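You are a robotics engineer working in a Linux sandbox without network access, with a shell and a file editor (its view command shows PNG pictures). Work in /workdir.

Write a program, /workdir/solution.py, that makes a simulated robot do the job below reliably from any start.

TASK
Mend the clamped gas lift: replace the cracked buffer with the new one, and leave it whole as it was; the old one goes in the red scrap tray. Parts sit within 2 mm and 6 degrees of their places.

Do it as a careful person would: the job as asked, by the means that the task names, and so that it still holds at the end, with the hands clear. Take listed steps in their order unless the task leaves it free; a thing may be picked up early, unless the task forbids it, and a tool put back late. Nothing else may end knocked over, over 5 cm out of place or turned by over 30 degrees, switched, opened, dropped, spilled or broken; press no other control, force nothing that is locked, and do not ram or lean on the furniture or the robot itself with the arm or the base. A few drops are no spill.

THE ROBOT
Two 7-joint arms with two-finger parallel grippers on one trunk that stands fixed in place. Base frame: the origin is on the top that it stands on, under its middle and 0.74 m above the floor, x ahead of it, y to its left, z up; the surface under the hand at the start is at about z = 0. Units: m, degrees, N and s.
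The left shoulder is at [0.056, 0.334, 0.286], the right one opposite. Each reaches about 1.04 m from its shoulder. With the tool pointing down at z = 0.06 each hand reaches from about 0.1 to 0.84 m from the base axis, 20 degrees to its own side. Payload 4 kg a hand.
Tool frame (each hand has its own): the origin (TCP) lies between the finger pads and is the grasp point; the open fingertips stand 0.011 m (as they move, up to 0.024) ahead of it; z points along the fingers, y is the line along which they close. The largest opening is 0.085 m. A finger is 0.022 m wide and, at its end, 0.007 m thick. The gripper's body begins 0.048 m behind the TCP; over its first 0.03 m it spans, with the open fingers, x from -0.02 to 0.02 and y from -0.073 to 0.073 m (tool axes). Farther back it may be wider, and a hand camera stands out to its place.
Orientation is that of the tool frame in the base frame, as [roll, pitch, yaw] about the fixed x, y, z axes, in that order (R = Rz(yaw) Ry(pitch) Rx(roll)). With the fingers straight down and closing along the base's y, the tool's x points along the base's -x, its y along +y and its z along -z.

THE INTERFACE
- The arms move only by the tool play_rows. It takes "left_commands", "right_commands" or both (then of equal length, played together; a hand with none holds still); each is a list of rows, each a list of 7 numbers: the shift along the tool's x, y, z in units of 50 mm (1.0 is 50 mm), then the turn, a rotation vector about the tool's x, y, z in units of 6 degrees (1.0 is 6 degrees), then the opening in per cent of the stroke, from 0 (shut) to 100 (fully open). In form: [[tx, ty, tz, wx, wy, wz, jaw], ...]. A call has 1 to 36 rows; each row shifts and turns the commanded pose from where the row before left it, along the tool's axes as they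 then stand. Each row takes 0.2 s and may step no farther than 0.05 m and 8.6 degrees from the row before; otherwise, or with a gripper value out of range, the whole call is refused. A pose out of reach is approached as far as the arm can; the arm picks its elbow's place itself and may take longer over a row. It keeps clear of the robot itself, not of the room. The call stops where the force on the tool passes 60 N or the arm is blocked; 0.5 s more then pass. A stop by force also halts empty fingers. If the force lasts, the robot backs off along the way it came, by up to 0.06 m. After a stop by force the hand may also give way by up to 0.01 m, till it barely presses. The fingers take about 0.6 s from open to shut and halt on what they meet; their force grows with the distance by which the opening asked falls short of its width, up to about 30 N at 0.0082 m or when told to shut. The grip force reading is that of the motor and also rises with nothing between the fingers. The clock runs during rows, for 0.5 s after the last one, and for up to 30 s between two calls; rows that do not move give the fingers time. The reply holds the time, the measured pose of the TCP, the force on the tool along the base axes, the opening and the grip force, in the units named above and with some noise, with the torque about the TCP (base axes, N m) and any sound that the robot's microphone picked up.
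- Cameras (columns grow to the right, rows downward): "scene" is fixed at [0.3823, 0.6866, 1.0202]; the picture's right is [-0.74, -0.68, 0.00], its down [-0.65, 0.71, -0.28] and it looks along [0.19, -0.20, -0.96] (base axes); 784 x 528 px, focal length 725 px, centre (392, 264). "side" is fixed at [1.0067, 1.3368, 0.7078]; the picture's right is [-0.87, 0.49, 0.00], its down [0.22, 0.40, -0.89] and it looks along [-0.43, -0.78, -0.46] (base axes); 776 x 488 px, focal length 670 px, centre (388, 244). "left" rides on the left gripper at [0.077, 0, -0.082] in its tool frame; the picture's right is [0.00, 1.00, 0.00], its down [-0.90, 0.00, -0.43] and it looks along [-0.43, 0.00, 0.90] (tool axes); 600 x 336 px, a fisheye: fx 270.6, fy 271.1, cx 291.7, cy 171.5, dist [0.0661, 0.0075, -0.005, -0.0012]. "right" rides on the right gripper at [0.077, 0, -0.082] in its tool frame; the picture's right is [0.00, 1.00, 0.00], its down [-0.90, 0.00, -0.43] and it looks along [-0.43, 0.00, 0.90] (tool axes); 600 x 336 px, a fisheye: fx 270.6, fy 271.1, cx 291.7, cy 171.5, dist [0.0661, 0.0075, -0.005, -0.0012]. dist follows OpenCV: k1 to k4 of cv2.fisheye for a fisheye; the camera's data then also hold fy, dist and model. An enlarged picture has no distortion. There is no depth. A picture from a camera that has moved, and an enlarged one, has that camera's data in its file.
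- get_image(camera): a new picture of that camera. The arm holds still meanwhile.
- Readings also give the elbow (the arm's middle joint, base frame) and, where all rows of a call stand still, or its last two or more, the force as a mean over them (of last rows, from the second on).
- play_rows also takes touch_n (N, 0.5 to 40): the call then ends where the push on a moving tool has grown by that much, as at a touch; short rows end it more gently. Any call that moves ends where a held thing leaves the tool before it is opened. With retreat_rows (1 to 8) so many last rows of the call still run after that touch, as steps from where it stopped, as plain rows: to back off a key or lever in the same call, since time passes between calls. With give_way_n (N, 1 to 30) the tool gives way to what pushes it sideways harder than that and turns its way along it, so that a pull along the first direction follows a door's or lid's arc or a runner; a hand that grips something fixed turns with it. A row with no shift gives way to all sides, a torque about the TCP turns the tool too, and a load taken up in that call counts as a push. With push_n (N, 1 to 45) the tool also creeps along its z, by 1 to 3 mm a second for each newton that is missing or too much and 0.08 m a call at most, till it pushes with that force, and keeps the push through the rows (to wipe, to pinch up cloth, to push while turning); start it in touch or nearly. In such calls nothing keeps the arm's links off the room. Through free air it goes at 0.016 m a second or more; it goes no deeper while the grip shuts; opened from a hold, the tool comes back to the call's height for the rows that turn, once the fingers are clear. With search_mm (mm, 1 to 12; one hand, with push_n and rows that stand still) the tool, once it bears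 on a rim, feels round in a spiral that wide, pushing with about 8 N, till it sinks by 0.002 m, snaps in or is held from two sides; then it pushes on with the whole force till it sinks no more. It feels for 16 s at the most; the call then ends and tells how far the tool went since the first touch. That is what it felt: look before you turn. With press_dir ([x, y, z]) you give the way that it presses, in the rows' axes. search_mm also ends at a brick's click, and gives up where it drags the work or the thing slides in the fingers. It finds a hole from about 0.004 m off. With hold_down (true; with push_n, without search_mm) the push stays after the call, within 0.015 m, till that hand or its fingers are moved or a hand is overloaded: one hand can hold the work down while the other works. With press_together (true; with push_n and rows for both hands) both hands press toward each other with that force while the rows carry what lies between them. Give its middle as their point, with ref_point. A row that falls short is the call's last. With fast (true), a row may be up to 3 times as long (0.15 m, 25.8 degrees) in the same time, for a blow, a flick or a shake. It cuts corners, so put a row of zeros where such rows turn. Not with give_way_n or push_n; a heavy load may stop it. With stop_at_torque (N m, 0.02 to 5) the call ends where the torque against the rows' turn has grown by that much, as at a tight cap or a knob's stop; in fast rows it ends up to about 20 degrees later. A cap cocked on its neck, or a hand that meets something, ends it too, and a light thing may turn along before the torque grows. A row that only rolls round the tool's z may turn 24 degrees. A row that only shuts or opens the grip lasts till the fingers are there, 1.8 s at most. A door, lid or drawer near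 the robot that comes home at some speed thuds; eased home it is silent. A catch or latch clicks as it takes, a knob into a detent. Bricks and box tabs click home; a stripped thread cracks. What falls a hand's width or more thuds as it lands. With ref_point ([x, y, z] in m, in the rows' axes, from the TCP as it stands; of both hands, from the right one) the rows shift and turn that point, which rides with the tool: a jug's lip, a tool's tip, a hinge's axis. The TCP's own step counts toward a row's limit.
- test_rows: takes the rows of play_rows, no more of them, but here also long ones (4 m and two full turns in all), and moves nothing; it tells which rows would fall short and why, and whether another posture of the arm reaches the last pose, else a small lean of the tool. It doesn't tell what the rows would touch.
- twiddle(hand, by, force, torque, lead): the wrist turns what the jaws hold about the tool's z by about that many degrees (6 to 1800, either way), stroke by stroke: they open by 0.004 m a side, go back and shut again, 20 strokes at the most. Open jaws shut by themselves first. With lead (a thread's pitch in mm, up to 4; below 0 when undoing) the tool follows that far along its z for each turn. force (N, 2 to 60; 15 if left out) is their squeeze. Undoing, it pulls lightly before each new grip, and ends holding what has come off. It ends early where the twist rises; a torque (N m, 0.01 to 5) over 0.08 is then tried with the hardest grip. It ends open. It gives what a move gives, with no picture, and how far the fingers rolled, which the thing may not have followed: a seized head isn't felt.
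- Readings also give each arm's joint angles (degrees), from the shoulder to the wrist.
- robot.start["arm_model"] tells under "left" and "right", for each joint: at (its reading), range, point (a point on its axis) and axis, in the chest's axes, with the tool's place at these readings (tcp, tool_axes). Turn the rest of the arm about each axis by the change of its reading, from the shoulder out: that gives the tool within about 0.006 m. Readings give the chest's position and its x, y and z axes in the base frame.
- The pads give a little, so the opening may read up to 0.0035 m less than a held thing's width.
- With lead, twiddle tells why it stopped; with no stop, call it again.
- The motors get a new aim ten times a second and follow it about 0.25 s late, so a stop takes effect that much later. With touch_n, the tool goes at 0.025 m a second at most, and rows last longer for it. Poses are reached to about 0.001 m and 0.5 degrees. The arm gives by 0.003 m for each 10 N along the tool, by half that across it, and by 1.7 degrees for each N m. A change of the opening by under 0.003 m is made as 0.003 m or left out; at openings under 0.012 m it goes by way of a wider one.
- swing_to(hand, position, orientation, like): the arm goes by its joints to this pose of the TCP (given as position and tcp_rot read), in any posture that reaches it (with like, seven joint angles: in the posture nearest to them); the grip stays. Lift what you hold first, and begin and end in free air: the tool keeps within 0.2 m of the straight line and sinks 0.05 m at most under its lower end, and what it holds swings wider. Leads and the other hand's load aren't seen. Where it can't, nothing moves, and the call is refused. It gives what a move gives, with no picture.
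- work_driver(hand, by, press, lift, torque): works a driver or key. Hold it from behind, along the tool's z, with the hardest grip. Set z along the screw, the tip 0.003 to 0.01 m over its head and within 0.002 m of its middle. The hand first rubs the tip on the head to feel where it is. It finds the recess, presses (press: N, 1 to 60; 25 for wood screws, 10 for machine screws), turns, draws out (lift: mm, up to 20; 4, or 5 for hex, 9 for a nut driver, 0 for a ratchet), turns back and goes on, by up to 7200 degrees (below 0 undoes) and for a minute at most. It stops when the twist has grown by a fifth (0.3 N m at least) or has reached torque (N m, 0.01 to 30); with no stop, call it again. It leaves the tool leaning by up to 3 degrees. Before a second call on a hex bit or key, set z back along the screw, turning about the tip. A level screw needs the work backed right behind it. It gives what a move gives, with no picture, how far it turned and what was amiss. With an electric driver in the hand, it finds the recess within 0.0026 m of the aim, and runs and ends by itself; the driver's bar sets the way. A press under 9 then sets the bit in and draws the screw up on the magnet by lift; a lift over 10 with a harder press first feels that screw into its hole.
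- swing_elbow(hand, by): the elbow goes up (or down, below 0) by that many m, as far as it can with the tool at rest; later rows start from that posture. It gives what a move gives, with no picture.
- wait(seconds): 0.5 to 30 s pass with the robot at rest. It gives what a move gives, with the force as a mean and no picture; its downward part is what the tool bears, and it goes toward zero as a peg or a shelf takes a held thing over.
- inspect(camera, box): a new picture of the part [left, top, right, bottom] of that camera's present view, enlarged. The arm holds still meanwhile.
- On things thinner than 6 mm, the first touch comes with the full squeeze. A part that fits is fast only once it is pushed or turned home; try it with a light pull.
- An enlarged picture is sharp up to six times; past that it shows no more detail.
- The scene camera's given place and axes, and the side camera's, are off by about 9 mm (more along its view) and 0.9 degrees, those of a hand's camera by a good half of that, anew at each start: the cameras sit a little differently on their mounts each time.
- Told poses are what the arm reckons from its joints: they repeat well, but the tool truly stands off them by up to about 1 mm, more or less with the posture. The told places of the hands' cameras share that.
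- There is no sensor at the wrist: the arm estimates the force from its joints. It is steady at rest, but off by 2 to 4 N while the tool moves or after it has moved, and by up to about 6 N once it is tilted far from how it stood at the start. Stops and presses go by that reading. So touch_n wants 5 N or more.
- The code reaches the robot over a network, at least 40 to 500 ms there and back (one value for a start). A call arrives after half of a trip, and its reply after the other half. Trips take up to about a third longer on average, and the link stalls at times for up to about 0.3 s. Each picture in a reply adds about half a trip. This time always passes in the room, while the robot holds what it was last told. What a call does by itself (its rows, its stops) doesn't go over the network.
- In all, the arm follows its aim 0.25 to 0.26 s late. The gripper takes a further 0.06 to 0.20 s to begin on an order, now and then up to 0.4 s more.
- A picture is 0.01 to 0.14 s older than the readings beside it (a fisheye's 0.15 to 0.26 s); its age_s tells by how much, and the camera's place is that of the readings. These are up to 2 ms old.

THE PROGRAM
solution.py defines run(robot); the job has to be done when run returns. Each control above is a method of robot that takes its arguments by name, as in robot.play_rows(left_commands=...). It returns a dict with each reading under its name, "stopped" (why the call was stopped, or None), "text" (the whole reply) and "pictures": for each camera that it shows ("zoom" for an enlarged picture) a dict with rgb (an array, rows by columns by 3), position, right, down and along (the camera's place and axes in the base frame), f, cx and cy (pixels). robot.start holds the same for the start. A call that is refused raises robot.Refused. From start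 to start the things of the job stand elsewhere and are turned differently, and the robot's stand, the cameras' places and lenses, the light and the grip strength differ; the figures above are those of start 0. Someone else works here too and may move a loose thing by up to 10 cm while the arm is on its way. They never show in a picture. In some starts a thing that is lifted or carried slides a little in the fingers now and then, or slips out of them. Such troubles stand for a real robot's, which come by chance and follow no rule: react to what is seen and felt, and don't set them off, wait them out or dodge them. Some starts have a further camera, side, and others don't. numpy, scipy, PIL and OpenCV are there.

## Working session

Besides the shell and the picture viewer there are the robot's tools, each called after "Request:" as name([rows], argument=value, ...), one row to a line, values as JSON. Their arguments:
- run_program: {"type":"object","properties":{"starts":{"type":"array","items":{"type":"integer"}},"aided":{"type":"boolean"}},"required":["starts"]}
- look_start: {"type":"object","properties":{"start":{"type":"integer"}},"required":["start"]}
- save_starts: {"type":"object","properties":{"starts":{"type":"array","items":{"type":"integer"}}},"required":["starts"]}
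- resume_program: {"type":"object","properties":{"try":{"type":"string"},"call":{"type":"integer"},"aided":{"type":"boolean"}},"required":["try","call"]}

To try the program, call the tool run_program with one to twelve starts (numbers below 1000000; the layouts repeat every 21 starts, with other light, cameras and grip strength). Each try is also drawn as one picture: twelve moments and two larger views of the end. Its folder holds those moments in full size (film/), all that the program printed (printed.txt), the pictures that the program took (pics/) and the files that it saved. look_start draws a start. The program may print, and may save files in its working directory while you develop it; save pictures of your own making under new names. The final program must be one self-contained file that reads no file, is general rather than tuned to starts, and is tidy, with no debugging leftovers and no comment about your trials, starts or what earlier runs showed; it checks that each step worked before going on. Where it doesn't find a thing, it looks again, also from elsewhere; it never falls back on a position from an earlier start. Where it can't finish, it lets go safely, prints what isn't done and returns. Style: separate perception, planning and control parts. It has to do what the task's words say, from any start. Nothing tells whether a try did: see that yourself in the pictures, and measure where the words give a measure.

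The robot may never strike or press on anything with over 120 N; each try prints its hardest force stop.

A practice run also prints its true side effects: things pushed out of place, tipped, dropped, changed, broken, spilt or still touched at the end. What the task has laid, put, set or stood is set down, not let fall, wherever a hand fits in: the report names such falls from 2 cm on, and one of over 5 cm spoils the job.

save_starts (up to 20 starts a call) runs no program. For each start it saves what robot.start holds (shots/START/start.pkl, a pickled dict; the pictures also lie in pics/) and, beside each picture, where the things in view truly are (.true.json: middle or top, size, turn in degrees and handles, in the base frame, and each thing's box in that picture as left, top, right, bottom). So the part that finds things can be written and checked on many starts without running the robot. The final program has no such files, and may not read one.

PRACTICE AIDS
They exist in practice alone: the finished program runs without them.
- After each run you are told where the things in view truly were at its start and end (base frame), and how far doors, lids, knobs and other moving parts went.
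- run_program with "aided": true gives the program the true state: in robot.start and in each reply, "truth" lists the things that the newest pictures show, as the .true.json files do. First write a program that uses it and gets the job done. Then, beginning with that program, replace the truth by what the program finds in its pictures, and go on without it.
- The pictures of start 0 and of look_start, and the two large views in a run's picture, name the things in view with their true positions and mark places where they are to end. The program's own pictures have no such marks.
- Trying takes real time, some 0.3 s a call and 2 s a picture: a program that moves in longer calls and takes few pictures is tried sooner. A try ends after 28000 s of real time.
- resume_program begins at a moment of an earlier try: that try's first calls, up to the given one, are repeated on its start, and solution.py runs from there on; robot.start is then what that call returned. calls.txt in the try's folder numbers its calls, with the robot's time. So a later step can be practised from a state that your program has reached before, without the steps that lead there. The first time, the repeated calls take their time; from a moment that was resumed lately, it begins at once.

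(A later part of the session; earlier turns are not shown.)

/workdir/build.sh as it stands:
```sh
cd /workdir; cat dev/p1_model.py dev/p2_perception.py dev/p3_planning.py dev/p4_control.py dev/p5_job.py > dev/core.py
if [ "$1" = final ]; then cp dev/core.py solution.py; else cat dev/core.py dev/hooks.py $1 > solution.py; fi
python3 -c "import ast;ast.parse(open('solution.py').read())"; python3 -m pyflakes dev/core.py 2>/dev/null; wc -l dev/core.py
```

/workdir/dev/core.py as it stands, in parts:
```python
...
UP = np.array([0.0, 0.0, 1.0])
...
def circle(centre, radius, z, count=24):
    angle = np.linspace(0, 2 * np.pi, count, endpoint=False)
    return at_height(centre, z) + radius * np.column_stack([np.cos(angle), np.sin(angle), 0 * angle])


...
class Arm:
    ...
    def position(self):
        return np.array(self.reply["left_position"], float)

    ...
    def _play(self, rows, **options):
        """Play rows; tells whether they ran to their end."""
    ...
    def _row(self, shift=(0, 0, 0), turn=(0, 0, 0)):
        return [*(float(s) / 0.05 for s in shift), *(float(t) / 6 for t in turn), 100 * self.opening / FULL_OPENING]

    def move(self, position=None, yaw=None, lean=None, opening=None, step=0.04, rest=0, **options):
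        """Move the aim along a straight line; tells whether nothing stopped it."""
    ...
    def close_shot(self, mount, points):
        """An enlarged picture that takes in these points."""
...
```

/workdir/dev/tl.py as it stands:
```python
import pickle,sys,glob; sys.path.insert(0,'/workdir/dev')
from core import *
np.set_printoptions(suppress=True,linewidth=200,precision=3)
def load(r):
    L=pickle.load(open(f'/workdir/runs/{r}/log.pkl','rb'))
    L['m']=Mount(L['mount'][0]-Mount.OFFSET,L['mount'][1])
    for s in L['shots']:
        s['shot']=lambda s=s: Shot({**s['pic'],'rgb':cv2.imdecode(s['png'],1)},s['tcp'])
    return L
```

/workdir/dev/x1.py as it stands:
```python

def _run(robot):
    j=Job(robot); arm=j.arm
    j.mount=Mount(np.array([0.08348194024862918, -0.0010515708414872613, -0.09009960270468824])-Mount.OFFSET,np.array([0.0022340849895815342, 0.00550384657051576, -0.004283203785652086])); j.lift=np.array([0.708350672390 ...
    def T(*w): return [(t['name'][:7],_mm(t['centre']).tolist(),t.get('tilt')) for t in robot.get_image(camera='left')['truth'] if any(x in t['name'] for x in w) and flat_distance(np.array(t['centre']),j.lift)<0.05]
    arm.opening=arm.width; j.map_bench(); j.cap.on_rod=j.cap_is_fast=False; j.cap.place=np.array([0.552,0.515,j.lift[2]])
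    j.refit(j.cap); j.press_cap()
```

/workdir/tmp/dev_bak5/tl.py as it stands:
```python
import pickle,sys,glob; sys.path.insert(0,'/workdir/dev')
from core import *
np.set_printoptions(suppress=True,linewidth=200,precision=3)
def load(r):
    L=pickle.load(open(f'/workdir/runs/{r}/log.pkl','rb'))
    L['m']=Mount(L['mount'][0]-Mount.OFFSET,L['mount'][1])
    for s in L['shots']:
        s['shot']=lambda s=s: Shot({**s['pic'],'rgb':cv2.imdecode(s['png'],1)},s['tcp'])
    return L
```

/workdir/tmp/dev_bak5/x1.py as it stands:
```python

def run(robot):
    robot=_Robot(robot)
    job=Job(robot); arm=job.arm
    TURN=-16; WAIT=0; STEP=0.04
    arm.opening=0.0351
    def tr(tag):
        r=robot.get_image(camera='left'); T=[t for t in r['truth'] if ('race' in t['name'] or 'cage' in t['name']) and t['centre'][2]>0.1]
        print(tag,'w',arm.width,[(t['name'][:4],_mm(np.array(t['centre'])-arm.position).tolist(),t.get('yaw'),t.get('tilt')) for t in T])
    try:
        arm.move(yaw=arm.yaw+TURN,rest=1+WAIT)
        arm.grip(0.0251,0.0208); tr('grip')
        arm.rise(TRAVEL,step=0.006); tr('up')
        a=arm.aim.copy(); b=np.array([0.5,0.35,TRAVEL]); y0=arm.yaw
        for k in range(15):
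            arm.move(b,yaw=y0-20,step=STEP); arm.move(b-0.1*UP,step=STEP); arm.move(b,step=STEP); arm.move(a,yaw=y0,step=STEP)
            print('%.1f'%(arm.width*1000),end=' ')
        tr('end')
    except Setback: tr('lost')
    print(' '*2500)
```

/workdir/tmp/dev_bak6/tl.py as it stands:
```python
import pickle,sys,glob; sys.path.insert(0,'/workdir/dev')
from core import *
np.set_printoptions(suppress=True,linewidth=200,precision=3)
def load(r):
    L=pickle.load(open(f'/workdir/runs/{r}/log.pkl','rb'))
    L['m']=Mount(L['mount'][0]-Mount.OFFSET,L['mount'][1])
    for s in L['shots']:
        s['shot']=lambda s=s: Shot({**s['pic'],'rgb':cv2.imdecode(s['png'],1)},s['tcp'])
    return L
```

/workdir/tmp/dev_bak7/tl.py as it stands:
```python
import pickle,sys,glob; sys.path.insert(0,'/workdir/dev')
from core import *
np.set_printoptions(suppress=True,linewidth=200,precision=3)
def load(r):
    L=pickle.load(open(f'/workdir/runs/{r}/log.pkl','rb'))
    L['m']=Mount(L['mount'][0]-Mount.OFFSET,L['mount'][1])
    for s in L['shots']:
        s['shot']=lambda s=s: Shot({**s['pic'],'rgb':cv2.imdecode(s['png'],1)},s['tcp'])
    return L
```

```bash
cd /workdir; cat dev/hooks.py dev/x5.py ov2.sh; sh ov2.sh 083_start8
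```

```text
# ---- development logging (not part of the final program)
import pickle as _pk, time as _time, traceback as _tb
np.set_printoptions(suppress=True, linewidth=200, precision=1)
_S={'n':0,'job':None,'shots':[],'truth':None}
def _mm(v): return np.round(np.asarray(v)*1000,1)
def _log(*a): print(f"[{_S['n']}]",*a)
class _Robot:
    def __init__(s,r):
        s._r=r; s.start=r.start; s.Refused=r.Refused
        if 'left' not in (s.start.get('pictures') or {}): s.start={**s.start,'pictures':r.get_image(camera='left')['pictures']}
    def __getattr__(s,name):
        f=getattr(s._r,name)
        def g(**k):
            try: r=f(**k)
            except s._r.Refused as e: _log('REFUSED',name,e); raise
            _S['n']+=1
            if r.get('truth') and r.get('pictures'): _S['truth']=r['truth']
            ex=[x[:110] for x in r['text'].split('\n') if x.startswith(('heard','stopped','row','it ','the '))] if name in('play_rows','swing_to') else []
            if ex or name=='swing_to': _log('   !',name,*ex,'p',_mm(r['left_position']),'F',r['left_force'],'w',r['left_gripper_width'],'q',np.round(r['left_joint angles']).astype(int))
            return r
        return g
def _wrap(owner,name,after=None,before=None):
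    isdict=isinstance(owner,dict); f=owner[name] if isdict else getattr(owner,name)
    def g(*a,**k):
        if before: before(*a,**k)
        try: r=f(*a,**k)
        except Setback as e:
            if not getattr(e,'_l',0): e._l=1; j=_S['job']; _log('SETBACK in',name,':',e,'p',_mm(j.arm.position),'aim',_mm(j.arm.aim),'w',j.arm.width,'q',np.round(j.arm.reply['left_joint angles']).astype(int))
            raise
        if after: after(r,*a,**k)
        return r
    if isdict: owner[name]=g
    else: setattr(owner,name,g)
def _keep(r,arm,*a):
    _S['last']=r; j=_S['job']; ok,b=cv2.imencode('.png',np.ascontiguousarray(r.picture['rgb']))
    _S['shots'].append(dict(n=_S['n'],why=[f.name for f in _tb.extract_stack() if f.name not in('g','_keep','run','<lambda>')][-4:],pic={**r.picture,'rgb':None},png=b,tcp=r.tcp,w=arm.width,held=j.held and j.held.name,grasp=j.grasp and (j.grasp.origin,j.grasp.lean),truth=_S['truth']))
_wrap(Arm,'wide_shot',_keep); _wrap(Arm,'close_shot',_keep); _wrap(Arm,'go'); _wrap(Arm,'move')
_wrap(Arm,'settle',lambda r,arm,*a:_S.__setitem__('settle',f"{_mm(r)}/{_S['n']-_S['n0']}"),lambda *a:_S.__setitem__('n0',_S['n']))
_wrap(Arm,'feel_height',lambda r,arm,e:_log('  felt',_mm(r),'exp',_mm(e),'F',arm.push))
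_G=globals()
_wrap(_G,'calibrate',lambda r,*a:_log('calib',_mm(r[0].offset),np.degrees(r[0].twist).round(2),_mm(r[1]),'misfit',_mm(r[2])))
_wrap(_G,'fit_solid',lambda r,*a,**k:_S.setdefault('fits',[]).append(r))
_wrap(_G,'fit_grasp',lambda r,m,s,p,g,w:_log('  grasp',_mm(g.origin),'->',_mm(r[0].origin),'lean %.1f->%.1f score %.2f w %.1f'%(g.lean,r[0].lean,r[1],w*1000)))
_wrap(_G,'plan_hand',lambda r,*a:_S.__setitem__('hand',r))
def _tone(j,p):
    s=_S['last']; v=j.mount.view(s); o=max(_S['fits'],key=lambda f:f[1])[0]
    return (np.median(v.tones_at(p.solid.top_face(o)),axis=0)-j.bench.tone).astype(float).round(2).tolist()
def _h(): g,y,r=_S['hand']; return 'yaw %.0f lean %.0f room %.0f'%(y,g.lean,r*1000) if g else 'unreachable'
_wrap(Job,'map_bench',lambda r,j:_log('tray',j.tray and (_mm(j.tray.middle),int(j.tray.turn)),'buffer',None if j.new_buffer.place is None else _mm(j.new_buffer.place),'tone',j.bench.tone.astype(float).round(2).tolist()))
_wrap(Bench,'find_tray',lambda r,*a:_S.__setitem__('ts',r[1]))
_wrap(Job,'find_tray',lambda r,j:_log('  tray',_mm(j.tray.middle),j.tray.turn,'%.2f'%_S['ts']))
_wrap(Bench,'find_part',lambda r,*a:_S.__setitem__('fp',(_S.get('fp','')+' / ' if len(a)>4 and a[4] else '')+' '.join('%d,%d:%.2f'%(p[0]*1000,p[1]*1000,s) for p,s in sorted(r,key=lambda x:-x[1])[:4])))
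_wrap(Job,'recognise',lambda r,j,p,pl:_log('  seen',p.name,_mm(pl),'->',None if r is None else _mm(r),[round(f[1],2) for f in _S['fits']],_tone(j,p),'|',_S.pop('fp',None) or _h()),lambda *a:_S.__setitem__('fits',[]))
_wrap(Job,'fits_on_seats',lambda r,j,*ps:_log('  seat',*['%s %s %s %.2f;'%(p.name[:20],'ok' if s>SEATED_FIT else 'no' if len(ps)>1 else 'False',_mm(f[0]-j.seat_of(p))[:2],f[1]) for p,s,f in zip(ps,r,_S['fits'][-len(ps):])]))
_wrap(Job,'is_in_tray',lambda r,j,p:_log('  intray',r,_mm(_S['fits'][-1][0]),'%.2f'%_S['fits'][-1][1]))
_wrap(Job,'close_on',lambda r,j,p,g:_log('grip',p.name,'w',_mm(j.arm.width),'ask',_mm(j.arm.opening),'g',j.arm.reply['left_grasp_force'],'z',_mm(j.arm.position[2]),'settle',_S.pop('settle','')))
_wrap(Job,'set_down',lambda r,j,pl,**k:_log('  set',_mm(pl),_h(),'q',np.round(j.arm.reply['left_joint angles']).astype(int)))
_wrap(Arm,'get_past',lambda r,a,z,s:_log('  ledge',r,_mm(a.position[2]-z),'F',a.reply['left_force'],'settle',_S.pop('settle','')) if not r or 'settle' in _S else None)
_wrap(Job,'let_go',None,lambda j:_log('  seated dz',_mm(j.arm.position+j.arm.axes@j.grasp.origin-j.seat_of(j.held)),'F',j.arm.reply['left_force']) if j.held.on_rod else None)
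_wrap(_G,'plan_drag',lambda r,o,p:_log('  DRAG',_mm(p),r and (_mm(r[0]),_mm(r[1]-r[0]),round(r[2]),r[3])))
_wrap(_G,'plan_tipping',lambda r,o,p:_log('  RIGHT',_mm(p.place),p.heading,r and (_mm(r[0]),_mm(r[1]-r[0]),round(r[2]))))
_wrap(_G,'fit_lying',lambda r,*a:(_log('  lying',_mm(r[0]),r[1],'%.2f'%r[2],'other end %.2f'%max(f[1] for f in _S['fits'][-14:][1-int(np.argmax([f[1] for f in _S['fits'][-14:]]))%2::2])),_S.__setitem__('fits',_S['fits'][:-32])))
for _n in('park','scrap','fetch','put_on','pull_cap','take_off','check_grasp','recover','reach_round','plan_fetch','hover','confirm'): _wrap(Job,_n)
_wrap(Job,'recover',None,lambda j,p:_log('RECOVER',p.name))
_init=Job.__init__
def _i(s,r): _S['job']=s; _init(s,r)
Job.__init__=_i
_run=run
def run(robot):
    t=_time.time()
    try: _run(_Robot(robot))
    finally:
        j=_S['job']
        _pk.dump(dict(shots=_S['shots'],mount=(j.mount.offset,j.mount.twist),lift=j.lift,bare=j.bench and j.bench.bare,tone=j.bench and j.bench.tone),open('log.pkl','wb'))
        print('calls',_S['n'],'pics',len(_S['shots']),'cpu %.0f'%_time.process_time(),'real %.0f'%(_time.time()-t))
        print(' '*2500)

# ---- injected drops (development only)
import zlib as _z
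_travel=Job.travel
_D={'plan':None,'count':{}}
def _inj(j,place,yaw,lean,opening=None):
    if _D['plan'] is None:
        _D['rng']=rng=np.random.default_rng(_z.crc32(j.robot.start['pictures']['left']['rgb'].tobytes()))
        _D['plan']={'cap':rng.integers(2),'cracked buffer':0,'new buffer':0}
        _log('PLAN',_D['plan'])
    arm=j.arm
    if j.held is not None and flat_distance(place,arm.aim)>0.06:
        n=j.held.name; k=_D['count'].get(n,0); _D['count'][n]=k+1
        if _D['plan'].get(n)==k:
            z=j.travel_height(); arm.rise(z)
            f=_D['rng'].uniform(0.35,0.75); a=arm.aim.copy(); b=within_reach(at_height(place,z),yaw,lean)
            keep=arm.opening; arm.load_width=None
            arm.move(a+(b-a)*max(f-0.2,0.01))
            arm.move(a+(b-a)*f,opening=j.held.width+0.008,step=0.006)
            arm.move(opening=keep,rest=3)
            r=j.robot.get_image(camera='scene')
            _log('INJECT',n,_mm(arm.position),[(t['name'][:9],_mm(t['centre']).astype(int).tolist(),t.get('tilt')) for t in r.get('truth',[]) if any(w in t['name'] for w in (n,))])
            raise Dropped('injected')
    return _travel(j,place,yaw,lean,opening)
Job.travel=_inj
for r in runs/$1*; do echo $r; grep -E 'INJECT|SETBACK|REFUS|DRAG|RIGHT|lying|calls|Stop|could|Trace|Error' $r/printed.txt | grep -v -E 'injected|ledge False' | sed 's/ q \[.*//; s/lower race with the ball cage/PAIR/g; s/ aim \[[^]]*\]//; s/bearing r/r/g; s/array//g; s/SETBACK in //; s/Not done.*//' | cut -c1-${2:-150} | head -${3:-14}; done
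runs/083_start8
[41] INJECT cap [630.8 404.6 241. ] []
[45]   lying [618.  393.3   9.7] 54 0.20 other end 0.18
[46] recognise : the cap stands upside down p [645.8 406.7 207.2] w 0.028
[49] recognise : the cap stands upside down p [715.7 464.7 206.3] w 0.028
[49]   RIGHT [697.7 458.7   0.7] 10.999839867255833 None
[49]   DRAG [697.7 458.7   0.7] None
Stopped: the hand can't get at the cap. 
calls 50 pics 16 cpu 10 real 107
```

```bash
cd /workdir; for s in 2 4; do echo == $s; grep -n -A14 'INJECT cracked' runs/083_start$s/printed.txt | cut -c1-230; done; echo; sed -n 1,40p runs/083_start0/printed.txt | cut -c1-200
```

```text
== 2
33:[125] INJECT cracked buffer [587.7 480.7 206.7] [('cracked b', [622, 506, 11], 90)]
34-[125] SETBACK in find_tray : injected p [587.7 480.7 206.7] aim [588.1 481.3 207. ] w 0.0 q [ -10   37   12   74   -7   70 -152]
35-[125] RECOVER cracked buffer
36-[129]   lying [569.6 496.2  12.1] 50 0.27 other end 0.27
37-[129]   seen cracked buffer [587.7 480.7   0.1] -> None [0.06, 0.09] [0.06, -0.05, -0.73] | yaw -29 lean 0 room 12
38-[130]   lying [621.6 505.5  12.1] 40 0.58 other end 0.58
39-[130] SETBACK in recognise : the cracked buffer lies on its side p [601.8 484.3 206.9] aim [602.2 484.7 207. ] w 0.0338 q [ -10   39   12   70   -8   72 -152]
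40-[130] RECOVER cracked buffer
41-[133]   lying [622.  505.   12.1] 40 0.54 other end 0.54
42-[133] SETBACK in recognise : the cracked buffer lies on its side p [635.5 509.3 207. ] aim [635.9 509.8 207. ] w 0.0338 q [ -12   45   12   58   -9   78 -152]
43-[133]   RIGHT [622.  505.    0.1] 40 (array([616.6, 500.5,  47.4]), array([-21.2, -17.8,   0. ]), -50)
44-[143]   seen cracked buffer [600.7 487.2   0.1] -> [608.4 493.3   0.1] [0.61] [0.33, -0.32, -0.84] | 621,506:0.98 703,686:0.49 593,410:0.48 715,674:0.45
45-[146]   seen cracked buffer [608.4 493.3   0.1] -> [608.4 493.9   0.1] [0.61] [0.33, -0.31, -0.91] | yaw -133 lean 0 room 10
46-[150] SETBACK in close_on : the fingers didn't close on the cracked buffer p [608.6 493.4  28.2] aim [608.4 493.9  28.2] w 0.0346 q [-25  54 -16  78  16  51 -42]
47-[150] RECOVER cracked buffer
== 4
63:[168] INJECT cracked buffer [518.5 416.3 207. ] [('cracked b', [561, 395, 8], 180)]
64-[168] SETBACK in find_tray : injected p [518.5 416.3 207. ] aim [517.9 416.5 207. ] w 0.0 q [  -2   27   14   91   -7   63 -153]
65-[168] RECOVER cracked buffer
66-[172]   lying [506.4 405.7  12.8] 204 0.28 other end 0.28
67-[172]   seen cracked buffer [518.5 416.3   0.8] -> None [0.09, 0.09] [0.01, -0.01, -0.36] | yaw -30 lean 0 room 12
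68-[173]   seen cracked buffer [560.6 394.8   0.8] -> [561.8 395.4   0.8] [0.61] [0.34, -0.34, -0.79] | 560,394:1.18 670,650:0.68 568,466:0.57 602,524:0.33
69-[176]   seen cracked buffer [561.8 395.4   0.8] -> [561.5 395.1   0.8] [0.59] [0.35, -0.33, -0.81] | yaw -15 lean 0 room 12
70-[180] SETBACK in close_on : the fingers didn't close on the cracked buffer p [561.5 395.1  28.8] aim [561.5 395.1  28.9] w 0.0343 q [  -2   46    9   94  -10   40 -150]
71-[180] RECOVER cracked buffer
72-[184]   seen cracked buffer [561.8 395.4   0.8] -> [562.1 395.7   0.8] [0.6] [0.35, -0.32, -0.72] | yaw -15 lean 0 room 12
73-[187]   seen cracked buffer [562.1 395.7   0.8] -> [562.3 395.3   0.8] [0.59] [0.35, -0.33, -0.87] | yaw -15 lean 0 room 12
74-[191] SETBACK in close_on : the fingers didn't close on the cracked buffer p [561.9 395.7  29. ] aim [562.3 395.3  28.9] w 0.0343 q [  -2   46    9   94  -10   41 -150]
75-[191] RECOVER cracked buffer
76-[195]   seen cracked buffer [562.1 395.7   0.8] -> [562.5 396.2   0.8] [0.6] [0.35, -0.33, -0.74] | yaw -15 lean 0 room 12
77-[198]   seen cracked buffer [562.5 396.2   0.8] -> [562.  395.6   0.8] [0.59] [0.34, -0.34, -0.77] | yaw -15 lean 0 room 12

[16] calib [ 74.   -1.8 -72. ] [-0.2  0.1  0.3] [707.9 508.4   0. ] misfit 0.1
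[20]   felt 193.5 exp 193.3 F 5.1
[27] tray (array([605.9, 536.4,   0.2]), 30) buffer [553.9 418.4   0.2] tone [-0.18, 0.12, 4.96]
[27] PLAN {'cap': np.int64(0), 'cracked buffer': 0, 'new buffer': 0}
[30]    ! swing_to p [702.5 510.8 264.2] F [1.1, 0.5, -1.8] w 0.0289 q [ -54   54  -71   68   42   60 -164]
[33] grip cap w 17.7 ask 0.0 g 29.6 z 182.9 settle [0.  0.  0.2]/2
[34]    ! play_rows heard: pop p [703.  510.3 229. ] F [1.6, -0.7, -2.5] w 0.0177 q [ -53   51  -60   73   33   50 -158]
[37]    ! swing_to p [702.5 510.3 285.5] F [-1.1, 0.6, -0.4] w 0.0177 q [ -16   44    7   46  -10   80 -152]
[39]    ! play_rows heard: thud, thud p [675.9 469.6 256.7] F [0.5, -0.5, 0.2] w 0.0264 q [ -12   38    7   62  -10   69 -154]
[41] INJECT cap [676.1 469.8 256.2] []
[41] SETBACK in park : injected p [676.1 469.8 256.2] aim [675.9 469.4 256.5] w 0.0 q [ -12   38    7   62  -10   69 -154]
[41] RECOVER cap
[45]   lying [688.9 465.7   9.2] 44 0.21 other end 0.20
[45]   seen cap [676.1 469.8   0.2] -> None [0.12, 0.13] [0.02, -0.26, -0.6] | 559,420:0.31 745,726:0.27 709,692:0.27 717,550:0.26
[46] SETBACK in recognise : the cap stands upside down p [690.8 473.  206.5] aim [690.8 473.  207. ] w 0.0279 q [ -10   53    9   42   -7   86 -155]
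[46] RECOVER cap
[49] SETBACK in recognise : the cap stands upside down p [636.8 318.3 207.2] aim [636.6 318.3 207. ] w 0.0279 q [   4   40    7   66   -5   74 -154]
[49]   RIGHT [622.3 319.7   0.2] -1.443042602932885 None
[49]   DRAG [622.3 319.7   0.2] (array([595.3, 327.4,  21.3]), array([-24.7,  24.7,   0. ]), -286, 0.05)
[53]    ! play_rows stopped in row 8 (left hand): the force on the tool changed by as much as was asked; the commanded pose now li p [594.9 327.6  35.1] F [0.1, -0.2, -0.4] w 0.05 q [-26  59 -49  86  
[61] SETBACK in recognise : the cap stands upside down p [612.1 344.6 207.1] aim [612.5 344.8 207. ] w 0.05 q [   3   37    9   72   -5   71 -154]
[61] RECOVER cap
[64] SETBACK in recognise : the cap stands upside down p [614.7 342.  206.8] aim [613.9 342.7 207. ] w 0.05 q [   4   38    9   72   -6   71 -154]
[64]   RIGHT [599.3 342.2   0.2] 0.8655094909201247 (array([592.3, 342.1,  41.4]), array([-20.7,  -0.3,   0. ]), -89)
[74]   lying [593.9 329.7   9.2] 78 0.17 other end 0.09
[74]   seen cap [578.6 341.9   0.2] -> None [0.05, 0.68] [1.09, -0.25, -0.97] | 619,320:1.03 671,532:0.49 581,540:0.47 643,584:0.46
[75] SETBACK in recognise : the cap stands upside down p [593.6 342.  206.8] aim [593.6 342.1 207. ] w 0.0 q [   4   35   10   77   -6   69 -153]
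[75] RECOVER cap
[78] SETBACK in recognise : the cap stands upside down p [615.  340.8 207.1] aim [615.7 340.6 207. ] w 0.0 q [   3   38    8   71   -5   71 -154]
[78]   RIGHT [600.5 340.4   0.2] 0.6690088646124555 (array([593.5, 340.3,  41.4]), array([-20.7,  -0.2,   0. ]), -89)
[88]   lying [598.8 346.4   9.2] 80 0.18 other end 0.15
[88]   seen cap [579.8 340.1   0.2] -> None [0.05, 0.68] [1.09, -0.25, -0.9] | 599,340:1.25 673,538:0.59 645,592:0.56 579,484:0.54
[89] SETBACK in recognise : the cap stands upside down p [595.1 339.6 206.9] aim [594.8 340.3 207. ] w 0.0 q [   4   35    9   76   -5   69 -153]
[89] RECOVER cap
[92] SETBACK in recognise : the cap stands upside down p [617.5 340.3 206.6] aim [617.6 340.6 207. ] w 0.0 q [   4   38   10   71   -6   72 -154]
[92]   RIGHT [602.4 340.4   0.2] 0.674394982787608 (array([595.4, 340.3,  41.4]), array([-20.7,  -0.2,   0. ]), -89)
[102]   lying [595.9 329.8   9.2] 74 0.17 other end 0.09
[102]   seen cap [581.7 340.2   0.2] -> None [0.05, 0.68] [1.09, -0.25, -0.91] | 601,340:1.25 673,538:0.61 645,592:0.55 579,484:0.54
[103] SETBACK in recognise : the cap stands upside down p [596.9 339.9 207.1] aim [596.7 340.4 207. ] w 0.0 q [   4   35   10   76   -6   69 -153]
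[103] RECOVER cap
```

```bash
cd /workdir; sed -n 1,30p runs/083_start8/printed.txt | cut -c1-200; ls runs/083_start8; cat dev/t7.py; cat dev/p2_perception.py | sed -n 1,400p
```

```text
[16] calib [ 83.8  -6.4 -85.7] [ 0.1  0.2 -0. ] [707.7 507.8   0. ] misfit 0.2
[20]   felt 194.0 exp 193.3 F 4.4
[27] tray (array([513.7, 479.8,   0.7]), 60) buffer [601.7 379.8   0.7] tone [-0.1, 0.12, 5.06]
[27] PLAN {'cap': np.int64(0), 'cracked buffer': 0, 'new buffer': 0}
[30]    ! swing_to p [702.7 509.7 264.5] F [0.9, -0.8, -3.1] w 0.028 q [ -55   54  -71   69   42   59 -164]
[33] grip cap w 17.6 ask 0.0 g 34.8 z 183.5 settle [0.6 0.3 0.5]/2
[34]    ! play_rows heard: pop p [702.7 509.6 228.7] F [1.3, -0.2, 0.2] w 0.0176 q [ -53   51  -59   73   32   50 -158]
[37]    ! swing_to p [702.3 509.8 286.2] F [1.1, -0.9, -1.4] w 0.0176 q [ -16   44    7   45  -10   80 -152]
[39]    ! play_rows heard: thud p [630.8 404.4 240.7] F [-0.2, 0.5, -0.9] w 0.0264 q [  -5   31    8   78   -9   60 -158]
[41] INJECT cap [630.8 404.6 241. ] []
[41] SETBACK in park : injected p [630.8 404.6 241. ] aim [630.3 404.1 240.9] w 0.0 q [  -5   31    8   78   -9   60 -158]
[41] RECOVER cap
[45]   lying [618.  393.3   9.7] 54 0.20 other end 0.18
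[45]   seen cap [630.8 404.6   0.7] -> None [0.06, 0.16] [0.0, 0.01, -0.24] | 601,379:1.13 707,691:0.25 743,727:0.25
[46] SETBACK in recognise : the cap stands upside down p [645.8 406.7 207.2] aim [645.7 406.4 207. ] w 0.028 q [  -4   43    8   62   -5   75 -154]
[46] RECOVER cap
[49] SETBACK in recognise : the cap stands upside down p [715.7 464.7 206.3] aim [715.5 464.2 207. ] w 0.028 q [ -10   58    9   32   -8   91 -155]
[49]   RIGHT [697.7 458.7   0.7] 10.999839867255833 None
[49]   DRAG [697.7 458.7   0.7] None
Stopped: the hand can't get at the cap. Not done: take off the cap; take off the copper washer; take off the sleeve; take off the upper race; take off the cage and the lower race; put the cracked buff
calls 50 pics 16 cpu 10 real 107
                                                                                                                                                                                                        
calls.txt
film
film.png
log.pkl
pics
printed.txt
solution.py
from tl import *
ims=[]
for a in sys.argv[1:]:
    r,ns=a.split(':'); ns=[int(n) for n in ns.split(',')]
    L=load(r)
    for s in L['shots']:
        if s['n'] in ns:
            im=s['shot']().picture['rgb']; im=cv2.resize(im,(400,400),interpolation=cv2.INTER_AREA)[...,::-1].copy(); cv2.putText(im,'%s %d w%.1f'%(r,s['n'],s['w']*1000),(3,14),0,0.5,(255,255,255)); ims.append(im)
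            print(r,s['n'],s['why'][-2:],'tcp',(s['tcp']*1e3).round(1),[(t['name'][:8],(np.array(t['centre'])*1e3).round(1).tolist(),t.get('yaw'),t.get('tilt')) for t in s['truth'] or [] if ('race' in t['name'] or 'cage' in t['name']) and t['centre'][2]>0.1])
while len(ims)%4: ims.append(ims[0]*0)
cv2.imwrite('/workdir/tmp/a.png',np.vstack([np.hstack(ims[i:i+4]) for i in range(0,len(ims),4)]))
# =============================================================================
# Perception: cameras, edge fitting, colour search and the map of the bench
# =============================================================================

GOOD_FIT = 0.36
SEATED_FIT = 0.3
GOOD_MATCH = 0.25


def tones(rgb):
    """Colour as log(red / green), log(blue / green) and log(green), so that light only adds to it."""
    logs = np.log(rgb.astype(np.float32) + 8)
    return np.stack([logs[..., 0] - logs[..., 1], logs[..., 2] - logs[..., 1], logs[..., 1]], axis=-1)


def likeness(seen, tone):
    """From 1 to 0: how near the tones `seen` are to `tone`, both taken against the bench's."""
    spread = max(0.12, 0.33 * np.hypot(tone[0], tone[1]))
    return np.exp(-0.5 * (((seen - tone) / [spread, spread, 0.55]) ** 2).sum(axis=-1))


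def sample(image, pixels):
    """The image at these (column, row) positions; zero outside it."""
    grid = np.asarray(pixels, np.float32).reshape(-1, pixels.shape[-2], 2)
    return cv2.remap(image, grid, None, cv2.INTER_LINEAR).reshape(*pixels.shape[:-1], -1)


def picture_axes(picture):
    return np.column_stack([picture["right"], picture["down"], picture["along"]])


class View:
    """A picture with the pose of its camera."""

    def __init__(self, picture, position=None, axes=None):
        self.rgb = np.ascontiguousarray(picture["rgb"])
        self.position = np.array(picture["position"], float) if position is None else position
        self.axes = picture_axes(picture) if axes is None else axes
        self.focal = np.array([picture["f"], picture.get("fy", picture["f"])], float)
        self.centre = np.array([picture["cx"], picture["cy"]], float)
        self.fisheye = np.array(picture["dist"], float) if picture.get("model") == "fisheye" else None
        self.size = np.array(self.rgb.shape[1::-1])
        self._edges = {}

    def project(self, points):
        local = (np.asarray(points) - self.position) @ self.axes
        if self.fisheye is None:
            return local[..., :2] / np.maximum(local[..., 2:], 1e-4) * self.focal + self.centre
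        radius = np.maximum(np.linalg.norm(local[..., :2], axis=-1, keepdims=True), 1e-9)
        angle = np.arctan2(radius, local[..., 2:])
        bent = angle * np.polyval([*self.fisheye[::-1], 1], np.minimum(angle, 1.4) ** 2)
        return local[..., :2] * bent / radius * self.focal + self.centre

    def point_at(self, pixel, z):
        """The point at height z that shows at this pixel."""
        ray = (pixel - self.centre) / self.focal
        if self.fisheye is not None:
            ray = cv2.fisheye.undistortPoints(ray.reshape(1, 1, 2), np.eye(3), self.fisheye)[0, 0]
        ray = self.axes @ [*ray, 1]
        return self.position + ray * (z - self.position[2]) / ray[2]

    def contains(self, pixels):
        return ((pixels > 2) & (pixels < self.size - 3)).all(axis=-1)

    def pixels_per_m(self, point):
        return self.focal[0] / np.linalg.norm(point - self.position)

    def tones_at(self, points):
        return tones(sample(cv2.GaussianBlur(self.rgb, (0, 0), 0.7), self.project(points)))

    def edge_field(self, blur):
        """Per pixel, the edge's strength (0 to 1) times the cosine and sine of twice its normal's angle."""
        blur = round(blur, 1)
        if blur not in self._edges:
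            logs = cv2.GaussianBlur(np.log(self.rgb.astype(np.float32) + 20), (0, 0), blur)
            dx = cv2.Sobel(logs, -1, 1, 0, scale=0.31 * blur)
            dy = cv2.Sobel(logs, -1, 0, 1, scale=0.31 * blur)
            xx, yy, xy = (np.einsum("ijk,ijk->ij", a, b) for a, b in ((dx, dx), (dy, dy), (dx, dy)))
            contrast = np.sqrt(xx + yy) + 1e-6
            self._edges[blur] = np.dstack([xx - yy, 2 * xy]) / (contrast * (contrast + 0.15))[..., None]
        return self._edges[blur]


@dataclass
class Shot:
    """A picture of the hand's camera and where the TCP was meanwhile."""

    picture: dict
    tcp: np.ndarray


class Mount:
    """Where the camera sits on the hand."""

    OFFSET = np.array([0.077, 0.0, -0.0815])
    AXES = np.array([[0, 1, 0], [-0.9028, 0, -0.4301], [-0.4301, 0, 0.9028]]).T

    def __init__(self, shift=np.zeros(3), twist=np.zeros(3)):
        self.offset, self.twist = self.OFFSET + shift, twist
        self.axes = self.AXES @ Rotation.from_rotvec(twist).as_matrix()

    def tool_axes(self, shot):
        return picture_axes(shot.picture) @ self.AXES.T

    def view(self, shot, tool=None):
        tool = self.tool_axes(shot) if tool is None else tool
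        return View(shot.picture, shot.tcp + tool @ self.offset, tool @ self.axes)

    def clear_sight(self, shot, points, margin):
        """Which points show ahead of the fingers and of a load that stands `margin` out from their middle."""
        sight = (points - shot.tcp) @ self.tool_axes(shot) - self.offset
        return sight[..., 0] * (0.028 - self.offset[2]) > (margin - self.offset[0]) * sight[..., 2]


def expected_edges(view, solid, origin, axes, spacing):
    """A solid's edge points that show in the view, from its origin, and their directions as in `edge_field`."""
    points, tangents = solid.edges(np.linalg.solve(axes, view.position - origin), spacing)
    points, tangents = points @ axes.T, tangents @ axes.T
    pixels = view.project(origin + points)
    along = view.project(origin + points + 0.1 * MM * tangents) - pixels
    angle = 2 * np.arctan2(along[:, 1], along[:, 0])
    inside = view.contains(pixels)
    return points[inside], -np.column_stack([np.cos(angle), np.sin(angle)])[inside]


def edge_scores(view, origins, points, directions, step):
    """For origins that lie about `step` apart, how well the picture shows the edge points from each."""
    nearest = (origins.mean(axis=0) + points)[points[:, 2].argmax()]
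    field = view.edge_field(max(1.0, 0.6 * step * view.pixels_per_m(nearest)))
    found = sample(field, view.project(origins[:, None] + points))
    return np.maximum((found * directions).sum(axis=-1), 0).mean(axis=-1)


def fit_solid(view, solid, guess, reach, depth=0.0, axes=np.eye(3)):
    """Lay a solid's edges on those of the picture, within `reach` sideways and `depth` in height.

    Returns the solid's origin and the fit's score, from 0 to 1.
    """
    origin, score = np.array(guess, float), 0.0
    top = axes @ UP * solid.height
    step = max(reach / 14, 0.3 * MM)
    across, deep = int(np.ceil(reach / step)), int(np.ceil(depth / step / 4))
    for _ in range(25):
        points, directions = expected_edges(view, solid, origin, axes, max(MM, 2 * step))
        if len(points) < 20:
            return origin, 0.0
        sight = origin + top - view.position
        steps = np.mgrid[-across:across + 1, -across:across + 1, -deep:deep + 1].reshape(3, -1).T
        trials = origin + step * (steps * [1, 1, 0] + 4 * steps[:, 2:] * sight / sight[2])
        scores = edge_scores(view, trials, points, directions, step)
        best = scores.argmax()
        origin, score = trials[best], float(scores[best])
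        if across > 2 or np.abs(steps[best]).max() < 2:
            if step < 0.06 * MM:
                break
            step *= 0.55
        across, deep = 2, 2 * min(deep, 1)
    return origin, score


def fit_lying(view, solid, guess, reach):
    """Like `fit_solid` for a solid on its side. Returns its middle, the heading of its top and the score."""
    def fit(heading, middle, reach):
        axes = Rotation.from_euler("yz", [90, heading], degrees=True).as_matrix()
        half = axes @ UP * solid.height / 2
        origin, score = fit_solid(view, solid, middle - half, reach, axes=axes)
        return origin + half, heading, score

    middle, rough, _ = max((fit(heading, guess, reach) for heading in range(0, 180, 10)), key=lambda trial: trial[2])
    trials = [fit(rough + turn + end, middle, 2 * MM) for turn in range(-6, 7, 2) for end in (0, 180)]
    return max(trials, key=lambda trial: trial[2])


def mind_groove(view, middle, heading):
    """A lying cap's outline fits either way round: turn it about if its dark groove shows in the lower half."""
    offsets, along = np.arange(-8.5, 5.5, 0.25) * MM, -facing(heading)[:, 0]
    light = view.tones_at(middle + CAP.radius * UP + offsets[:, None] * along)[:, 2]
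    dips = np.minimum(light[:-6], light[6:]) - light[3:-3]
    groove = offsets[3 + dips.argmax()]
    if groove > 0 or dips.max() < 0.2:
        return middle, heading
    return middle + (groove + 3.2 * MM) * along, heading + 180


def shows_bore(view, solid, origin):
    """Whether the middle of a solid's top is much darker than the rest of it."""
    middle, rest = circle(origin, 2 * MM, origin[2] + solid.height), solid.top_face(origin)
    return np.median(view.tones_at(middle)[:, 2]) < np.median(view.tones_at(rest)[:, 2]) - 0.75


def fit_grasp(mount, shot, part, grasp, opening):
    """How the part lies in the fingers, found from how it lay before. Returns that and the fit's score."""
    tool, solid = facing(0, grasp.lean), part.solid
    view = mount.view(Shot(shot.picture, np.zeros(3)), tool)
    pivot = UP * max(part.pinch, 0)
    share = (opening + 0.3 * MM) / part.width
    squash = np.diag([1, max(share, 0.8) if share < 0.88 else 1, 1])  # the rest is the give of the pads

    def tilted(tilt):
        return Rotation.from_euler("y", grasp.slant + tilt, degrees=True).as_matrix() @ squash

    def fit(tilt, middle, reach):
        axes = tilted(tilt)
        depth = 0 if part.soft else reach  # a squashed part's size tells little of its distance
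        origin, score = fit_solid(view, solid, middle - axes @ pivot, reach, depth, axes)
        return score, tilt, origin + axes @ pivot, origin

    def search(tilt, middle):
        axes = tilted(tilt)
        trials = middle + np.mgrid[-14:15, 0:1, -24:25].reshape(3, -1).T * MM
        trials = trials[(trials - pivot)[:, 2] + solid.height > -grasp.finger_depth(part)]
        edges = expected_edges(view, solid, middle - axes @ pivot, axes, 2 * MM)
        return fit(tilt, trials[edge_scores(view, trials - axes @ pivot, *edges, MM).argmax()], 2 * MM)

    def merit(trial):
        return trial[0] - (0.015 if part.thin else 0.006) * min(abs(trial[1]), 6)

    def refine(trial):
        for step in (3.0, 3.0, 1.5, 0.7, 0.3):
            trial = max([trial] + [fit(trial[1] + turn, trial[2], 0.9 * MM) for turn in (-step, step)], key=merit)
        return trial

    before = tool @ grasp.origin + tilted(0) @ pivot
    best = refine(fit(0.0, before, 2 * MM))
    if best[0] < 1.3 * GOOD_FIT:
        trials = sorted((search(tilt, before) for tilt in np.arange(-32.0, 33, 4)), key=merit)
        slid = max(map(refine, trials[-3:]), key=merit)
        best = slid if merit(slid) > merit(best) + 0.04 else best
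    score, tilt, _, origin = best
    return Grasp(tool.T @ origin * [1, 0, 1], grasp.lean + tilt, grasp.slant), score


def calibrate(shots, solid, origin):
    """The camera's mount and the solid's place from shots all round it; its height is taken as given.

    Returns those and the largest misfit of a shot.
    """
    unknown = np.r_[np.zeros(6), origin[:2]]
    mark = UP * (solid.height - 0.02)

    def seen_from(shot, values):
        view = Mount(values[:3], values[3:6]).view(shot)
        return view.axes.T @ (at_height(values[6:], origin[2]) + mark - view.position)

    def misfits(values, sights):
        errors = np.array([seen_from(shot, values) for shot in shots]) - sights
        rays = sights / np.linalg.norm(sights, axis=1)[:, None]
        return errors - 0.8 * rays * (errors * rays).sum(axis=1)[:, None]

    def residuals(values, sights):
        return np.r_[misfits(values, sights).ravel() / (0.2 * MM), values[:3] / (5 * MM), values[3:6] / 0.008]

    for reach in (18 * MM, 3 * MM, 1 * MM):
        views = [Mount(unknown[:3], unknown[3:6]).view(shot) for shot in shots]
        fits = [fit_solid(view, solid, at_height(unknown[6:], origin[2]), reach, reach)[0] for view in views]
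        sights = np.array([view.axes.T @ (fit + mark - view.position) for view, fit in zip(views, fits)])
        unknown = least_squares(residuals, unknown, args=(sights,), x_scale=MM, loss="soft_l1", f_scale=2).x
    worst = np.linalg.norm(misfits(unknown, sights), axis=1).max()
    return Mount(unknown[:3], unknown[3:6]), at_height(unknown[6:], origin[2]), worst


def spot_lift(view):
    """Rough places of what looks like a red cap on a black sleeve, the likeliest first."""
    picture = tones(cv2.GaussianBlur(view.rgb, (0, 0), 0.7))
    usual = np.median(picture.reshape(-1, 3), axis=0)
    red = (picture[..., 0] - usual[0] > 0.55).astype(np.uint8)
    count, _, stats, centres = cv2.connectedComponentsWithStats(red)
    found = []
    for i in range(1, count):
        top = view.point_at(centres[i], CAP_TOP - 0.012)
        size = np.sqrt(stats[i, cv2.CC_STAT_AREA] * 4 / np.pi) / view.pixels_per_m(top)
        if top[2] > view.position[2] or not 0.016 < size < 0.040 or flat_distance(top, SHOULDER) > 0.85:
            continue
        sleeve = np.vstack([circle(top, 0.020, 0.145)] + [circle(top, 0.01, z, 6) for z in (0.05, 0.07, 0.09)])
        dark = np.mean(view.tones_at(sleeve)[:, 2] < usual[2] - 0.3)
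        if dark > 0.7:
            found.append((dark, at_height(top, 0.0)))
    return [place for _, place in sorted(found, key=lambda item: -item[0])]


class Bench:
    """A map of the bench round the lift: which cells are bare, as far as the pictures showed."""

    CELL = 0.002
    LOW = 0.035   # what isn't bare is taken to be this high
    SLOPE = 1.5   # wide areas that aren't bench may rise this steeply, as the leaflet does

    def __init__(self, lift):
        offsets = np.mgrid[-250:150, -250:150].transpose(1, 2, 0) * self.CELL
        self.cells = np.dstack([offsets + lift[:2], np.full(offsets.shape[:2], lift[2])])
        self.bare = np.zeros(offsets.shape[:2], bool)
        self.z = lift[2]
        self.tone = None

    def shadow(self, eye, place, radius, height):
        """The cells that an upright cylinder covers or hides from `eye`."""
        hidden = np.zeros_like(self.bare)
        for z in np.linspace(0, height, 2 + int(height / 0.02)):
            scale = (eye[2] - self.z) / (eye[2] - self.z - z)
            hidden |= flat_distance(self.cells, eye[:2] + (place[:2] - eye[:2]) * scale) < radius * scale
        return hidden

    def learn_tone(self, view, seen):
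        """Take the bench's colour from the blue that fills much of a view."""
        colours = view.tones_at(self.cells)[seen]
        blueness = colours[:, 1] - colours[:, 0]
        self.tone = np.median(colours[blueness > np.percentile(blueness, 85) - 0.06], axis=0)

    def update(self, view, seen):
        """Enter a view. A steep look overrules what was known; a slanting one can only show cells bare."""
        colours = view.tones_at(self.cells) - self.tone
        red, blue, light = np.moveaxis(colours, -1, 0)
        bare = (np.hypot(red, blue) < 0.13) & (np.abs(blue - red) < 0.1) & (np.abs(light) < 0.7)
        bare = cv2.medianBlur(bare.astype(np.uint8), 3).astype(bool)
        steep = flat_distance(self.cells, view.position) < 0.62 * (view.position[2] - self.z)
        self.bare[seen & steep] = False
        self.bare |= bare & seen

    def mark(self, place, radius, bare):
        self.bare[flat_distance(self.cells, place) < radius] = bare

    def distance_from(self, cells):
        return cv2.distanceTransform((~cells).astype(np.uint8), cv2.DIST_L2, 5) * self.CELL

    def beyond(self):
        """The wide areas that aren't bench: the floor, the leaflet and what wasn't seen."""
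        return self.distance_from(self.distance_from(self.bare) > 0.07) < 0.07

    def lies_beyond(self, points):
        rows, columns = np.round((points - self.cells[0, 0])[:, :2] / self.CELL).astype(int).T
        return self.beyond()[rows, columns]

    def heights(self):
        return np.where(self.bare, 0.0, np.maximum(self.LOW, self.SLOPE * self.distance_from(~self.beyond())))

    def match(self, view, seen, tone, z, inside, around):
        """For each cell, by how much more the shape `inside` has the tone at height z than its border `around`."""
        alike = likeness(view.tones_at(self.cells + z * UP) - self.tone, tone).astype(np.float32) * seen
        means, shares = [], []
        for kernel in (inside, around):
            kernel = (kernel / kernel.sum()).astype(np.float32)
            shares.append(cv2.filter2D(seen.astype(np.float32), -1, kernel, borderType=cv2.BORDER_CONSTANT))
            means.append(cv2.filter2D(alike, -1, kernel, borderType=cv2.BORDER_CONSTANT) / (shares[-1] + 1e-3))
        return (means[0] - means[1]) * np.minimum(1, np.minimum(*shares) / 0.5)

    def find_part(self, view, seen, part, level=0.0):
        """Rough places of round patches with the part's colour and size, `level` above the bench, and their scores."""
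        radius, z = part.solid.radius, level + 0.8 * part.solid.height
        distance = np.hypot(*np.mgrid[-22:23, -22:23]) * self.CELL
        inside = (distance < radius - MM) & (distance > 0.35 * radius)
        around = (distance > radius + 3 * MM) & (distance < radius + 9 * MM)
        scores = self.match(view, seen, part.tone, z, inside, around)
        scores -= 0.4 * self.match(view, seen, (0, 0, 0), z, inside, around)
        scores[self.distance_from(~self.beyond()) > 0.005] = 0
        peaks = (scores == cv2.dilate(scores, np.ones((9, 9), np.uint8))) & (scores > GOOD_MATCH)
        return list(zip(self.cells[peaks] + level * UP, scores[peaks]))

    def find_tray(self, view, seen):
        """The likeliest place of the tray and the score of that find."""
        offsets = np.mgrid[-48:49, -48:49].transpose(1, 2, 0) * self.CELL
        finds = []
        for turn in np.arange(0, 180, 10):
            out = Tray(np.zeros(3), turn).outside(offsets)
            scores = self.match(view, seen, TRAY_TONE, 0.8 * TRAY_RIM, (out < 0) & (out > -0.02),
                                (out > 0.002) & (out < 0.014))
            cell = np.unravel_index(scores.argmax(), scores.shape)
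            finds.append((Tray(self.cells[cell].copy(), turn), scores[cell]))
        return max(finds, key=lambda find: find[1])
```

```bash
cd /workdir; grep -h -E 'grip (cracked|new) buffer' runs/073*/printed.txt | cut -c1-110 | sed -n 1,24p; grep -h -A3 'grip cracked' runs/073_start159/printed.txt runs/073_start160/printed.txt | cut -c1-150; grep -h 'grasp' runs/073*/printed.txt | grep -E 'w (1[89]|2[0-3])\.' | head -5; sed -n 140,152p runs/083_start2/calls.txt | cut -c1-220
```

```text
[120] grip cracked buffer w 23.7 ask 0.0 g 21.4 z 142.2 settle [-0.4 -0.1  0.2]/2
[166] grip new buffer w 19.5 ask 0.0 g 22.4 z 27.2 settle 
[125] grip cracked buffer w 23.6 ask 0.0 g 34.5 z 144.2 settle [-0.2 -0.6  0.5]/2
[171] grip new buffer w 18.6 ask 0.0 g 34.7 z 29.4 settle 
[120] grip cracked buffer w 23.5 ask 0.0 g 26.6 z 143.6 settle [-0.2 -0.1  0.2]/2
[166] grip new buffer w 18.7 ask 0.0 g 26.6 z 29.4 settle 
[121] grip cracked buffer w 23.5 ask 0.0 g 39.8 z 143.5 settle [ 0.2 -0.2 -0.5]/2
[167] grip new buffer w 18.9 ask 0.0 g 39.6 z 27.7 settle 
[123] grip cracked buffer w 23.8 ask 0.0 g 36.4 z 144.4 settle [-0.4  0.2 -0.4]/2
[171] grip new buffer w 18.2 ask 0.0 g 36.4 z 29.2 settle 
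[121] grip cracked buffer w 23.7 ask 0.0 g 43.0 z 144.1 settle [-0.4 -0.1 -0.5]/2
[168] grip new buffer w 18.1 ask 0.0 g 42.6 z 27.9 settle 
[119] grip cracked buffer w 23.5 ask 0.0 g 33.7 z 143.6 settle [-0.3 -0.4 -0.3]/2
[165] grip new buffer w 19.2 ask 0.0 g 33.7 z 28.6 settle 
[119] grip cracked buffer w 23.6 ask 0.0 g 33.3 z 143.7 settle [ 0.3  0.  -0.6]/2
[165] grip new buffer w 20.0 ask 0.0 g 33.1 z 28.2 settle 
[121] grip cracked buffer w 23.6 ask 0.0 g 41.2 z 144.0 settle [ 0.4 -0.5 -0.3]/2
[167] grip new buffer w 18.0 ask 0.0 g 40.5 z 28.6 settle 
[119] grip cracked buffer w 23.8 ask 0.0 g 27.0 z 143.8 settle [-0.3  0.   0.2]/2
[165] grip new buffer w 19.1 ask 0.0 g 26.8 z 28.8 settle 
[121] grip cracked buffer w 23.8 ask 0.0 g 30.2 z 144.3 settle [-0.1  0.6 -0.1]/2
[167] grip new buffer w 18.7 ask 0.0 g 30.6 z 29.9 settle 
[119] grip cracked buffer w 23.6 ask 0.0 g 34.8 z 144.1 settle [-0.2 -0.6 -0.6]/2
[165] grip new buffer w 18.8 ask 0.0 g 34.3 z 28.7 settle 
[120] grip cracked buffer w 23.7 ask 0.0 g 21.4 z 142.2 settle [-0.4 -0.1  0.2]/2
[123]   tray [475.3 344.8  -1. ] 50 0.70
[126]   grasp [ 0.   0.  28.1] -> [ 0.2  0.  28.4] lean 0.0->-0.3 score 0.53 w 23.7
[130]   set [475.3 344.8   3. ] yaw -21 lean 0 room 12 q [   4   35    8  111   -8   35 -149]
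--
[125] grip cracked buffer w 23.6 ask 0.0 g 34.5 z 144.2 settle [-0.2 -0.6  0.5]/2
[128]   tray [476.5 344.3   0.9] 40 0.65
[131]   grasp [ 0.   0.  28.1] -> [-0.4 -0.  28.3] lean 0.0->-0.3 score 0.44 w 23.6
[135]   set [476.5 344.3   4.9] yaw -36 lean 0 room 12 q [   5   35   10  111   -9   35 -134]
[126]   grasp [ 0.   0.  28.1] -> [ 0.2  0.  28.4] lean 0.0->-0.3 score 0.53 w 23.7
[170]   grasp [ 0.2 -0.  27.7] -> [ 0.3  0.  27.7] lean 0.0->-0.7 score 0.47 w 19.5
[131]   grasp [ 0.   0.  28.1] -> [-0.4 -0.  28.3] lean 0.0->-0.3 score 0.44 w 23.6
[175]   grasp [ 0.8 -0.  28. ] -> [ 0.9 -0.  28. ] lean 0.0->0.7 score 0.50 w 18.6
[186]   grasp [ 0.9 -0.  28. ] -> [ 0.8 -0.  28. ] lean 0.7->0.7 score 0.58 w 23.9
140 243.6 s play_rows
141 246.1 s play_rows
142 246.3 s get_image
143 246.6 s inspect
144 251.8 s play_rows
145 253.7 s play_rows
146 253.8 s inspect
147 254.9 s play_rows
148 257.2 s play_rows
149 259.3 s play_rows
150 260.8 s play_rows
151 263.8 s play_rows
152 268.7 s play_rows
```

```bash
cd /workdir; cat tmp/mk.py; cat tmp/ed.py; sed -n 170,182p runs/083_start4/calls.txt; python3 - <<'E'
import sys; sys.path.insert(0,'dev')
import os; os.chdir('dev')
from tl import *
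L=load('083_start4')
for s in L['shots']:
    if 168<=s['n']<=190: print(s['n'],s['why'][-2:],[(t['name'],t['centre'],t.get('size'),t.get('tilt')) for t in s['truth'] or [] if 'crack' in t['name']])
E
```

```text
import pickle,sys
L=pickle.load(open(f'/workdir/runs/{sys.argv[1]}/log.pkl','rb'))
open('/workdir/dev/x1.py','w').write(f'''
def _run(robot):
    j=Job(robot); arm=j.arm
    j.mount=Mount(np.array({L['mount'][0].tolist()})-Mount.OFFSET,np.array({L['mount'][1].tolist()})); j.lift=np.array({L['lift'].tolist()})
    def T(*w): return [(t['name'][:7],_mm(t['centre']).tolist(),t.get('tilt')) for t in robot.get_image(camera='left')['truth'] if any(x in t['name'] for x in w) and flat_distance(np.array(t['centre']),j.lift)<0.05]
'''+sys.stdin.read())
def sub(path, old, new):
    s=open(path).read()
    assert s.count(old)==1, (path, old, s.count(old))
    open(path,'w').write(s.replace(old,new))
m,p,pl,c,j=['/workdir/dev/'+n for n in ('p1_model.py','p2_perception.py','p3_planning.py','p4_control.py','p5_job.py')]
h='/workdir/dev/hooks.py'
170 349.9 s play_rows
171 350.3 s get_image
172 350.9 s inspect
173 352.3 s inspect
174 354.1 s play_rows
175 356.3 s play_rows
176 356.6 s inspect
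177 358.0 s play_rows
178 360.5 s play_rows
179 362.8 s play_rows
180 364.5 s play_rows
181 367.8 s play_rows
182 369.2 s play_rows
171 ['search_poses', 'survey'] [('cracked buffer', [0.561, 0.395, 0.008], [0.024, 0.024, 0.015], 180)]
172 ['recognise', 'close_look'] [('cracked buffer', [0.561, 0.395, 0.008], [0.024, 0.024, 0.015], 180)]
173 ['recognise', 'close_look'] [('cracked buffer', [0.561, 0.395, 0.008], [0.024, 0.024, 0.015], 180)]
176 ['recognise', 'close_look'] [('cracked buffer', [0.561, 0.395, 0.008], [0.024, 0.024, 0.015], 180)]
183 ['search_poses', 'survey'] [('cracked buffer', [0.562, 0.395, 0.008], [0.024, 0.024, 0.015], 180)]
184 ['recognise', 'close_look'] [('cracked buffer', [0.562, 0.395, 0.008], [0.024, 0.024, 0.015], 180)]
187 ['recognise', 'close_look'] [('cracked buffer', [0.562, 0.395, 0.008], [0.024, 0.024, 0.015], 180)]
```

```bash
cd /workdir; python3 tmp/mk.py 083_start4 <<'EOF'
    arm.opening=0.0
    for i in range(3):
        arm._play([arm._row()]*6); print('w',arm.width,arm.reply['left_grasp_force'],arm.reply['text'][:300])
    arm.move(arm.aim+0.03*UP,step=0.005); print(arm.width,arm.reply['left_grasp_force'])
    arm.close_shot(j.mount,circle(arm.position,0.03,arm.position[2]-0.02))
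EOF
sh build.sh dev/x1.py
```

```text
1728 dev/core.py
```

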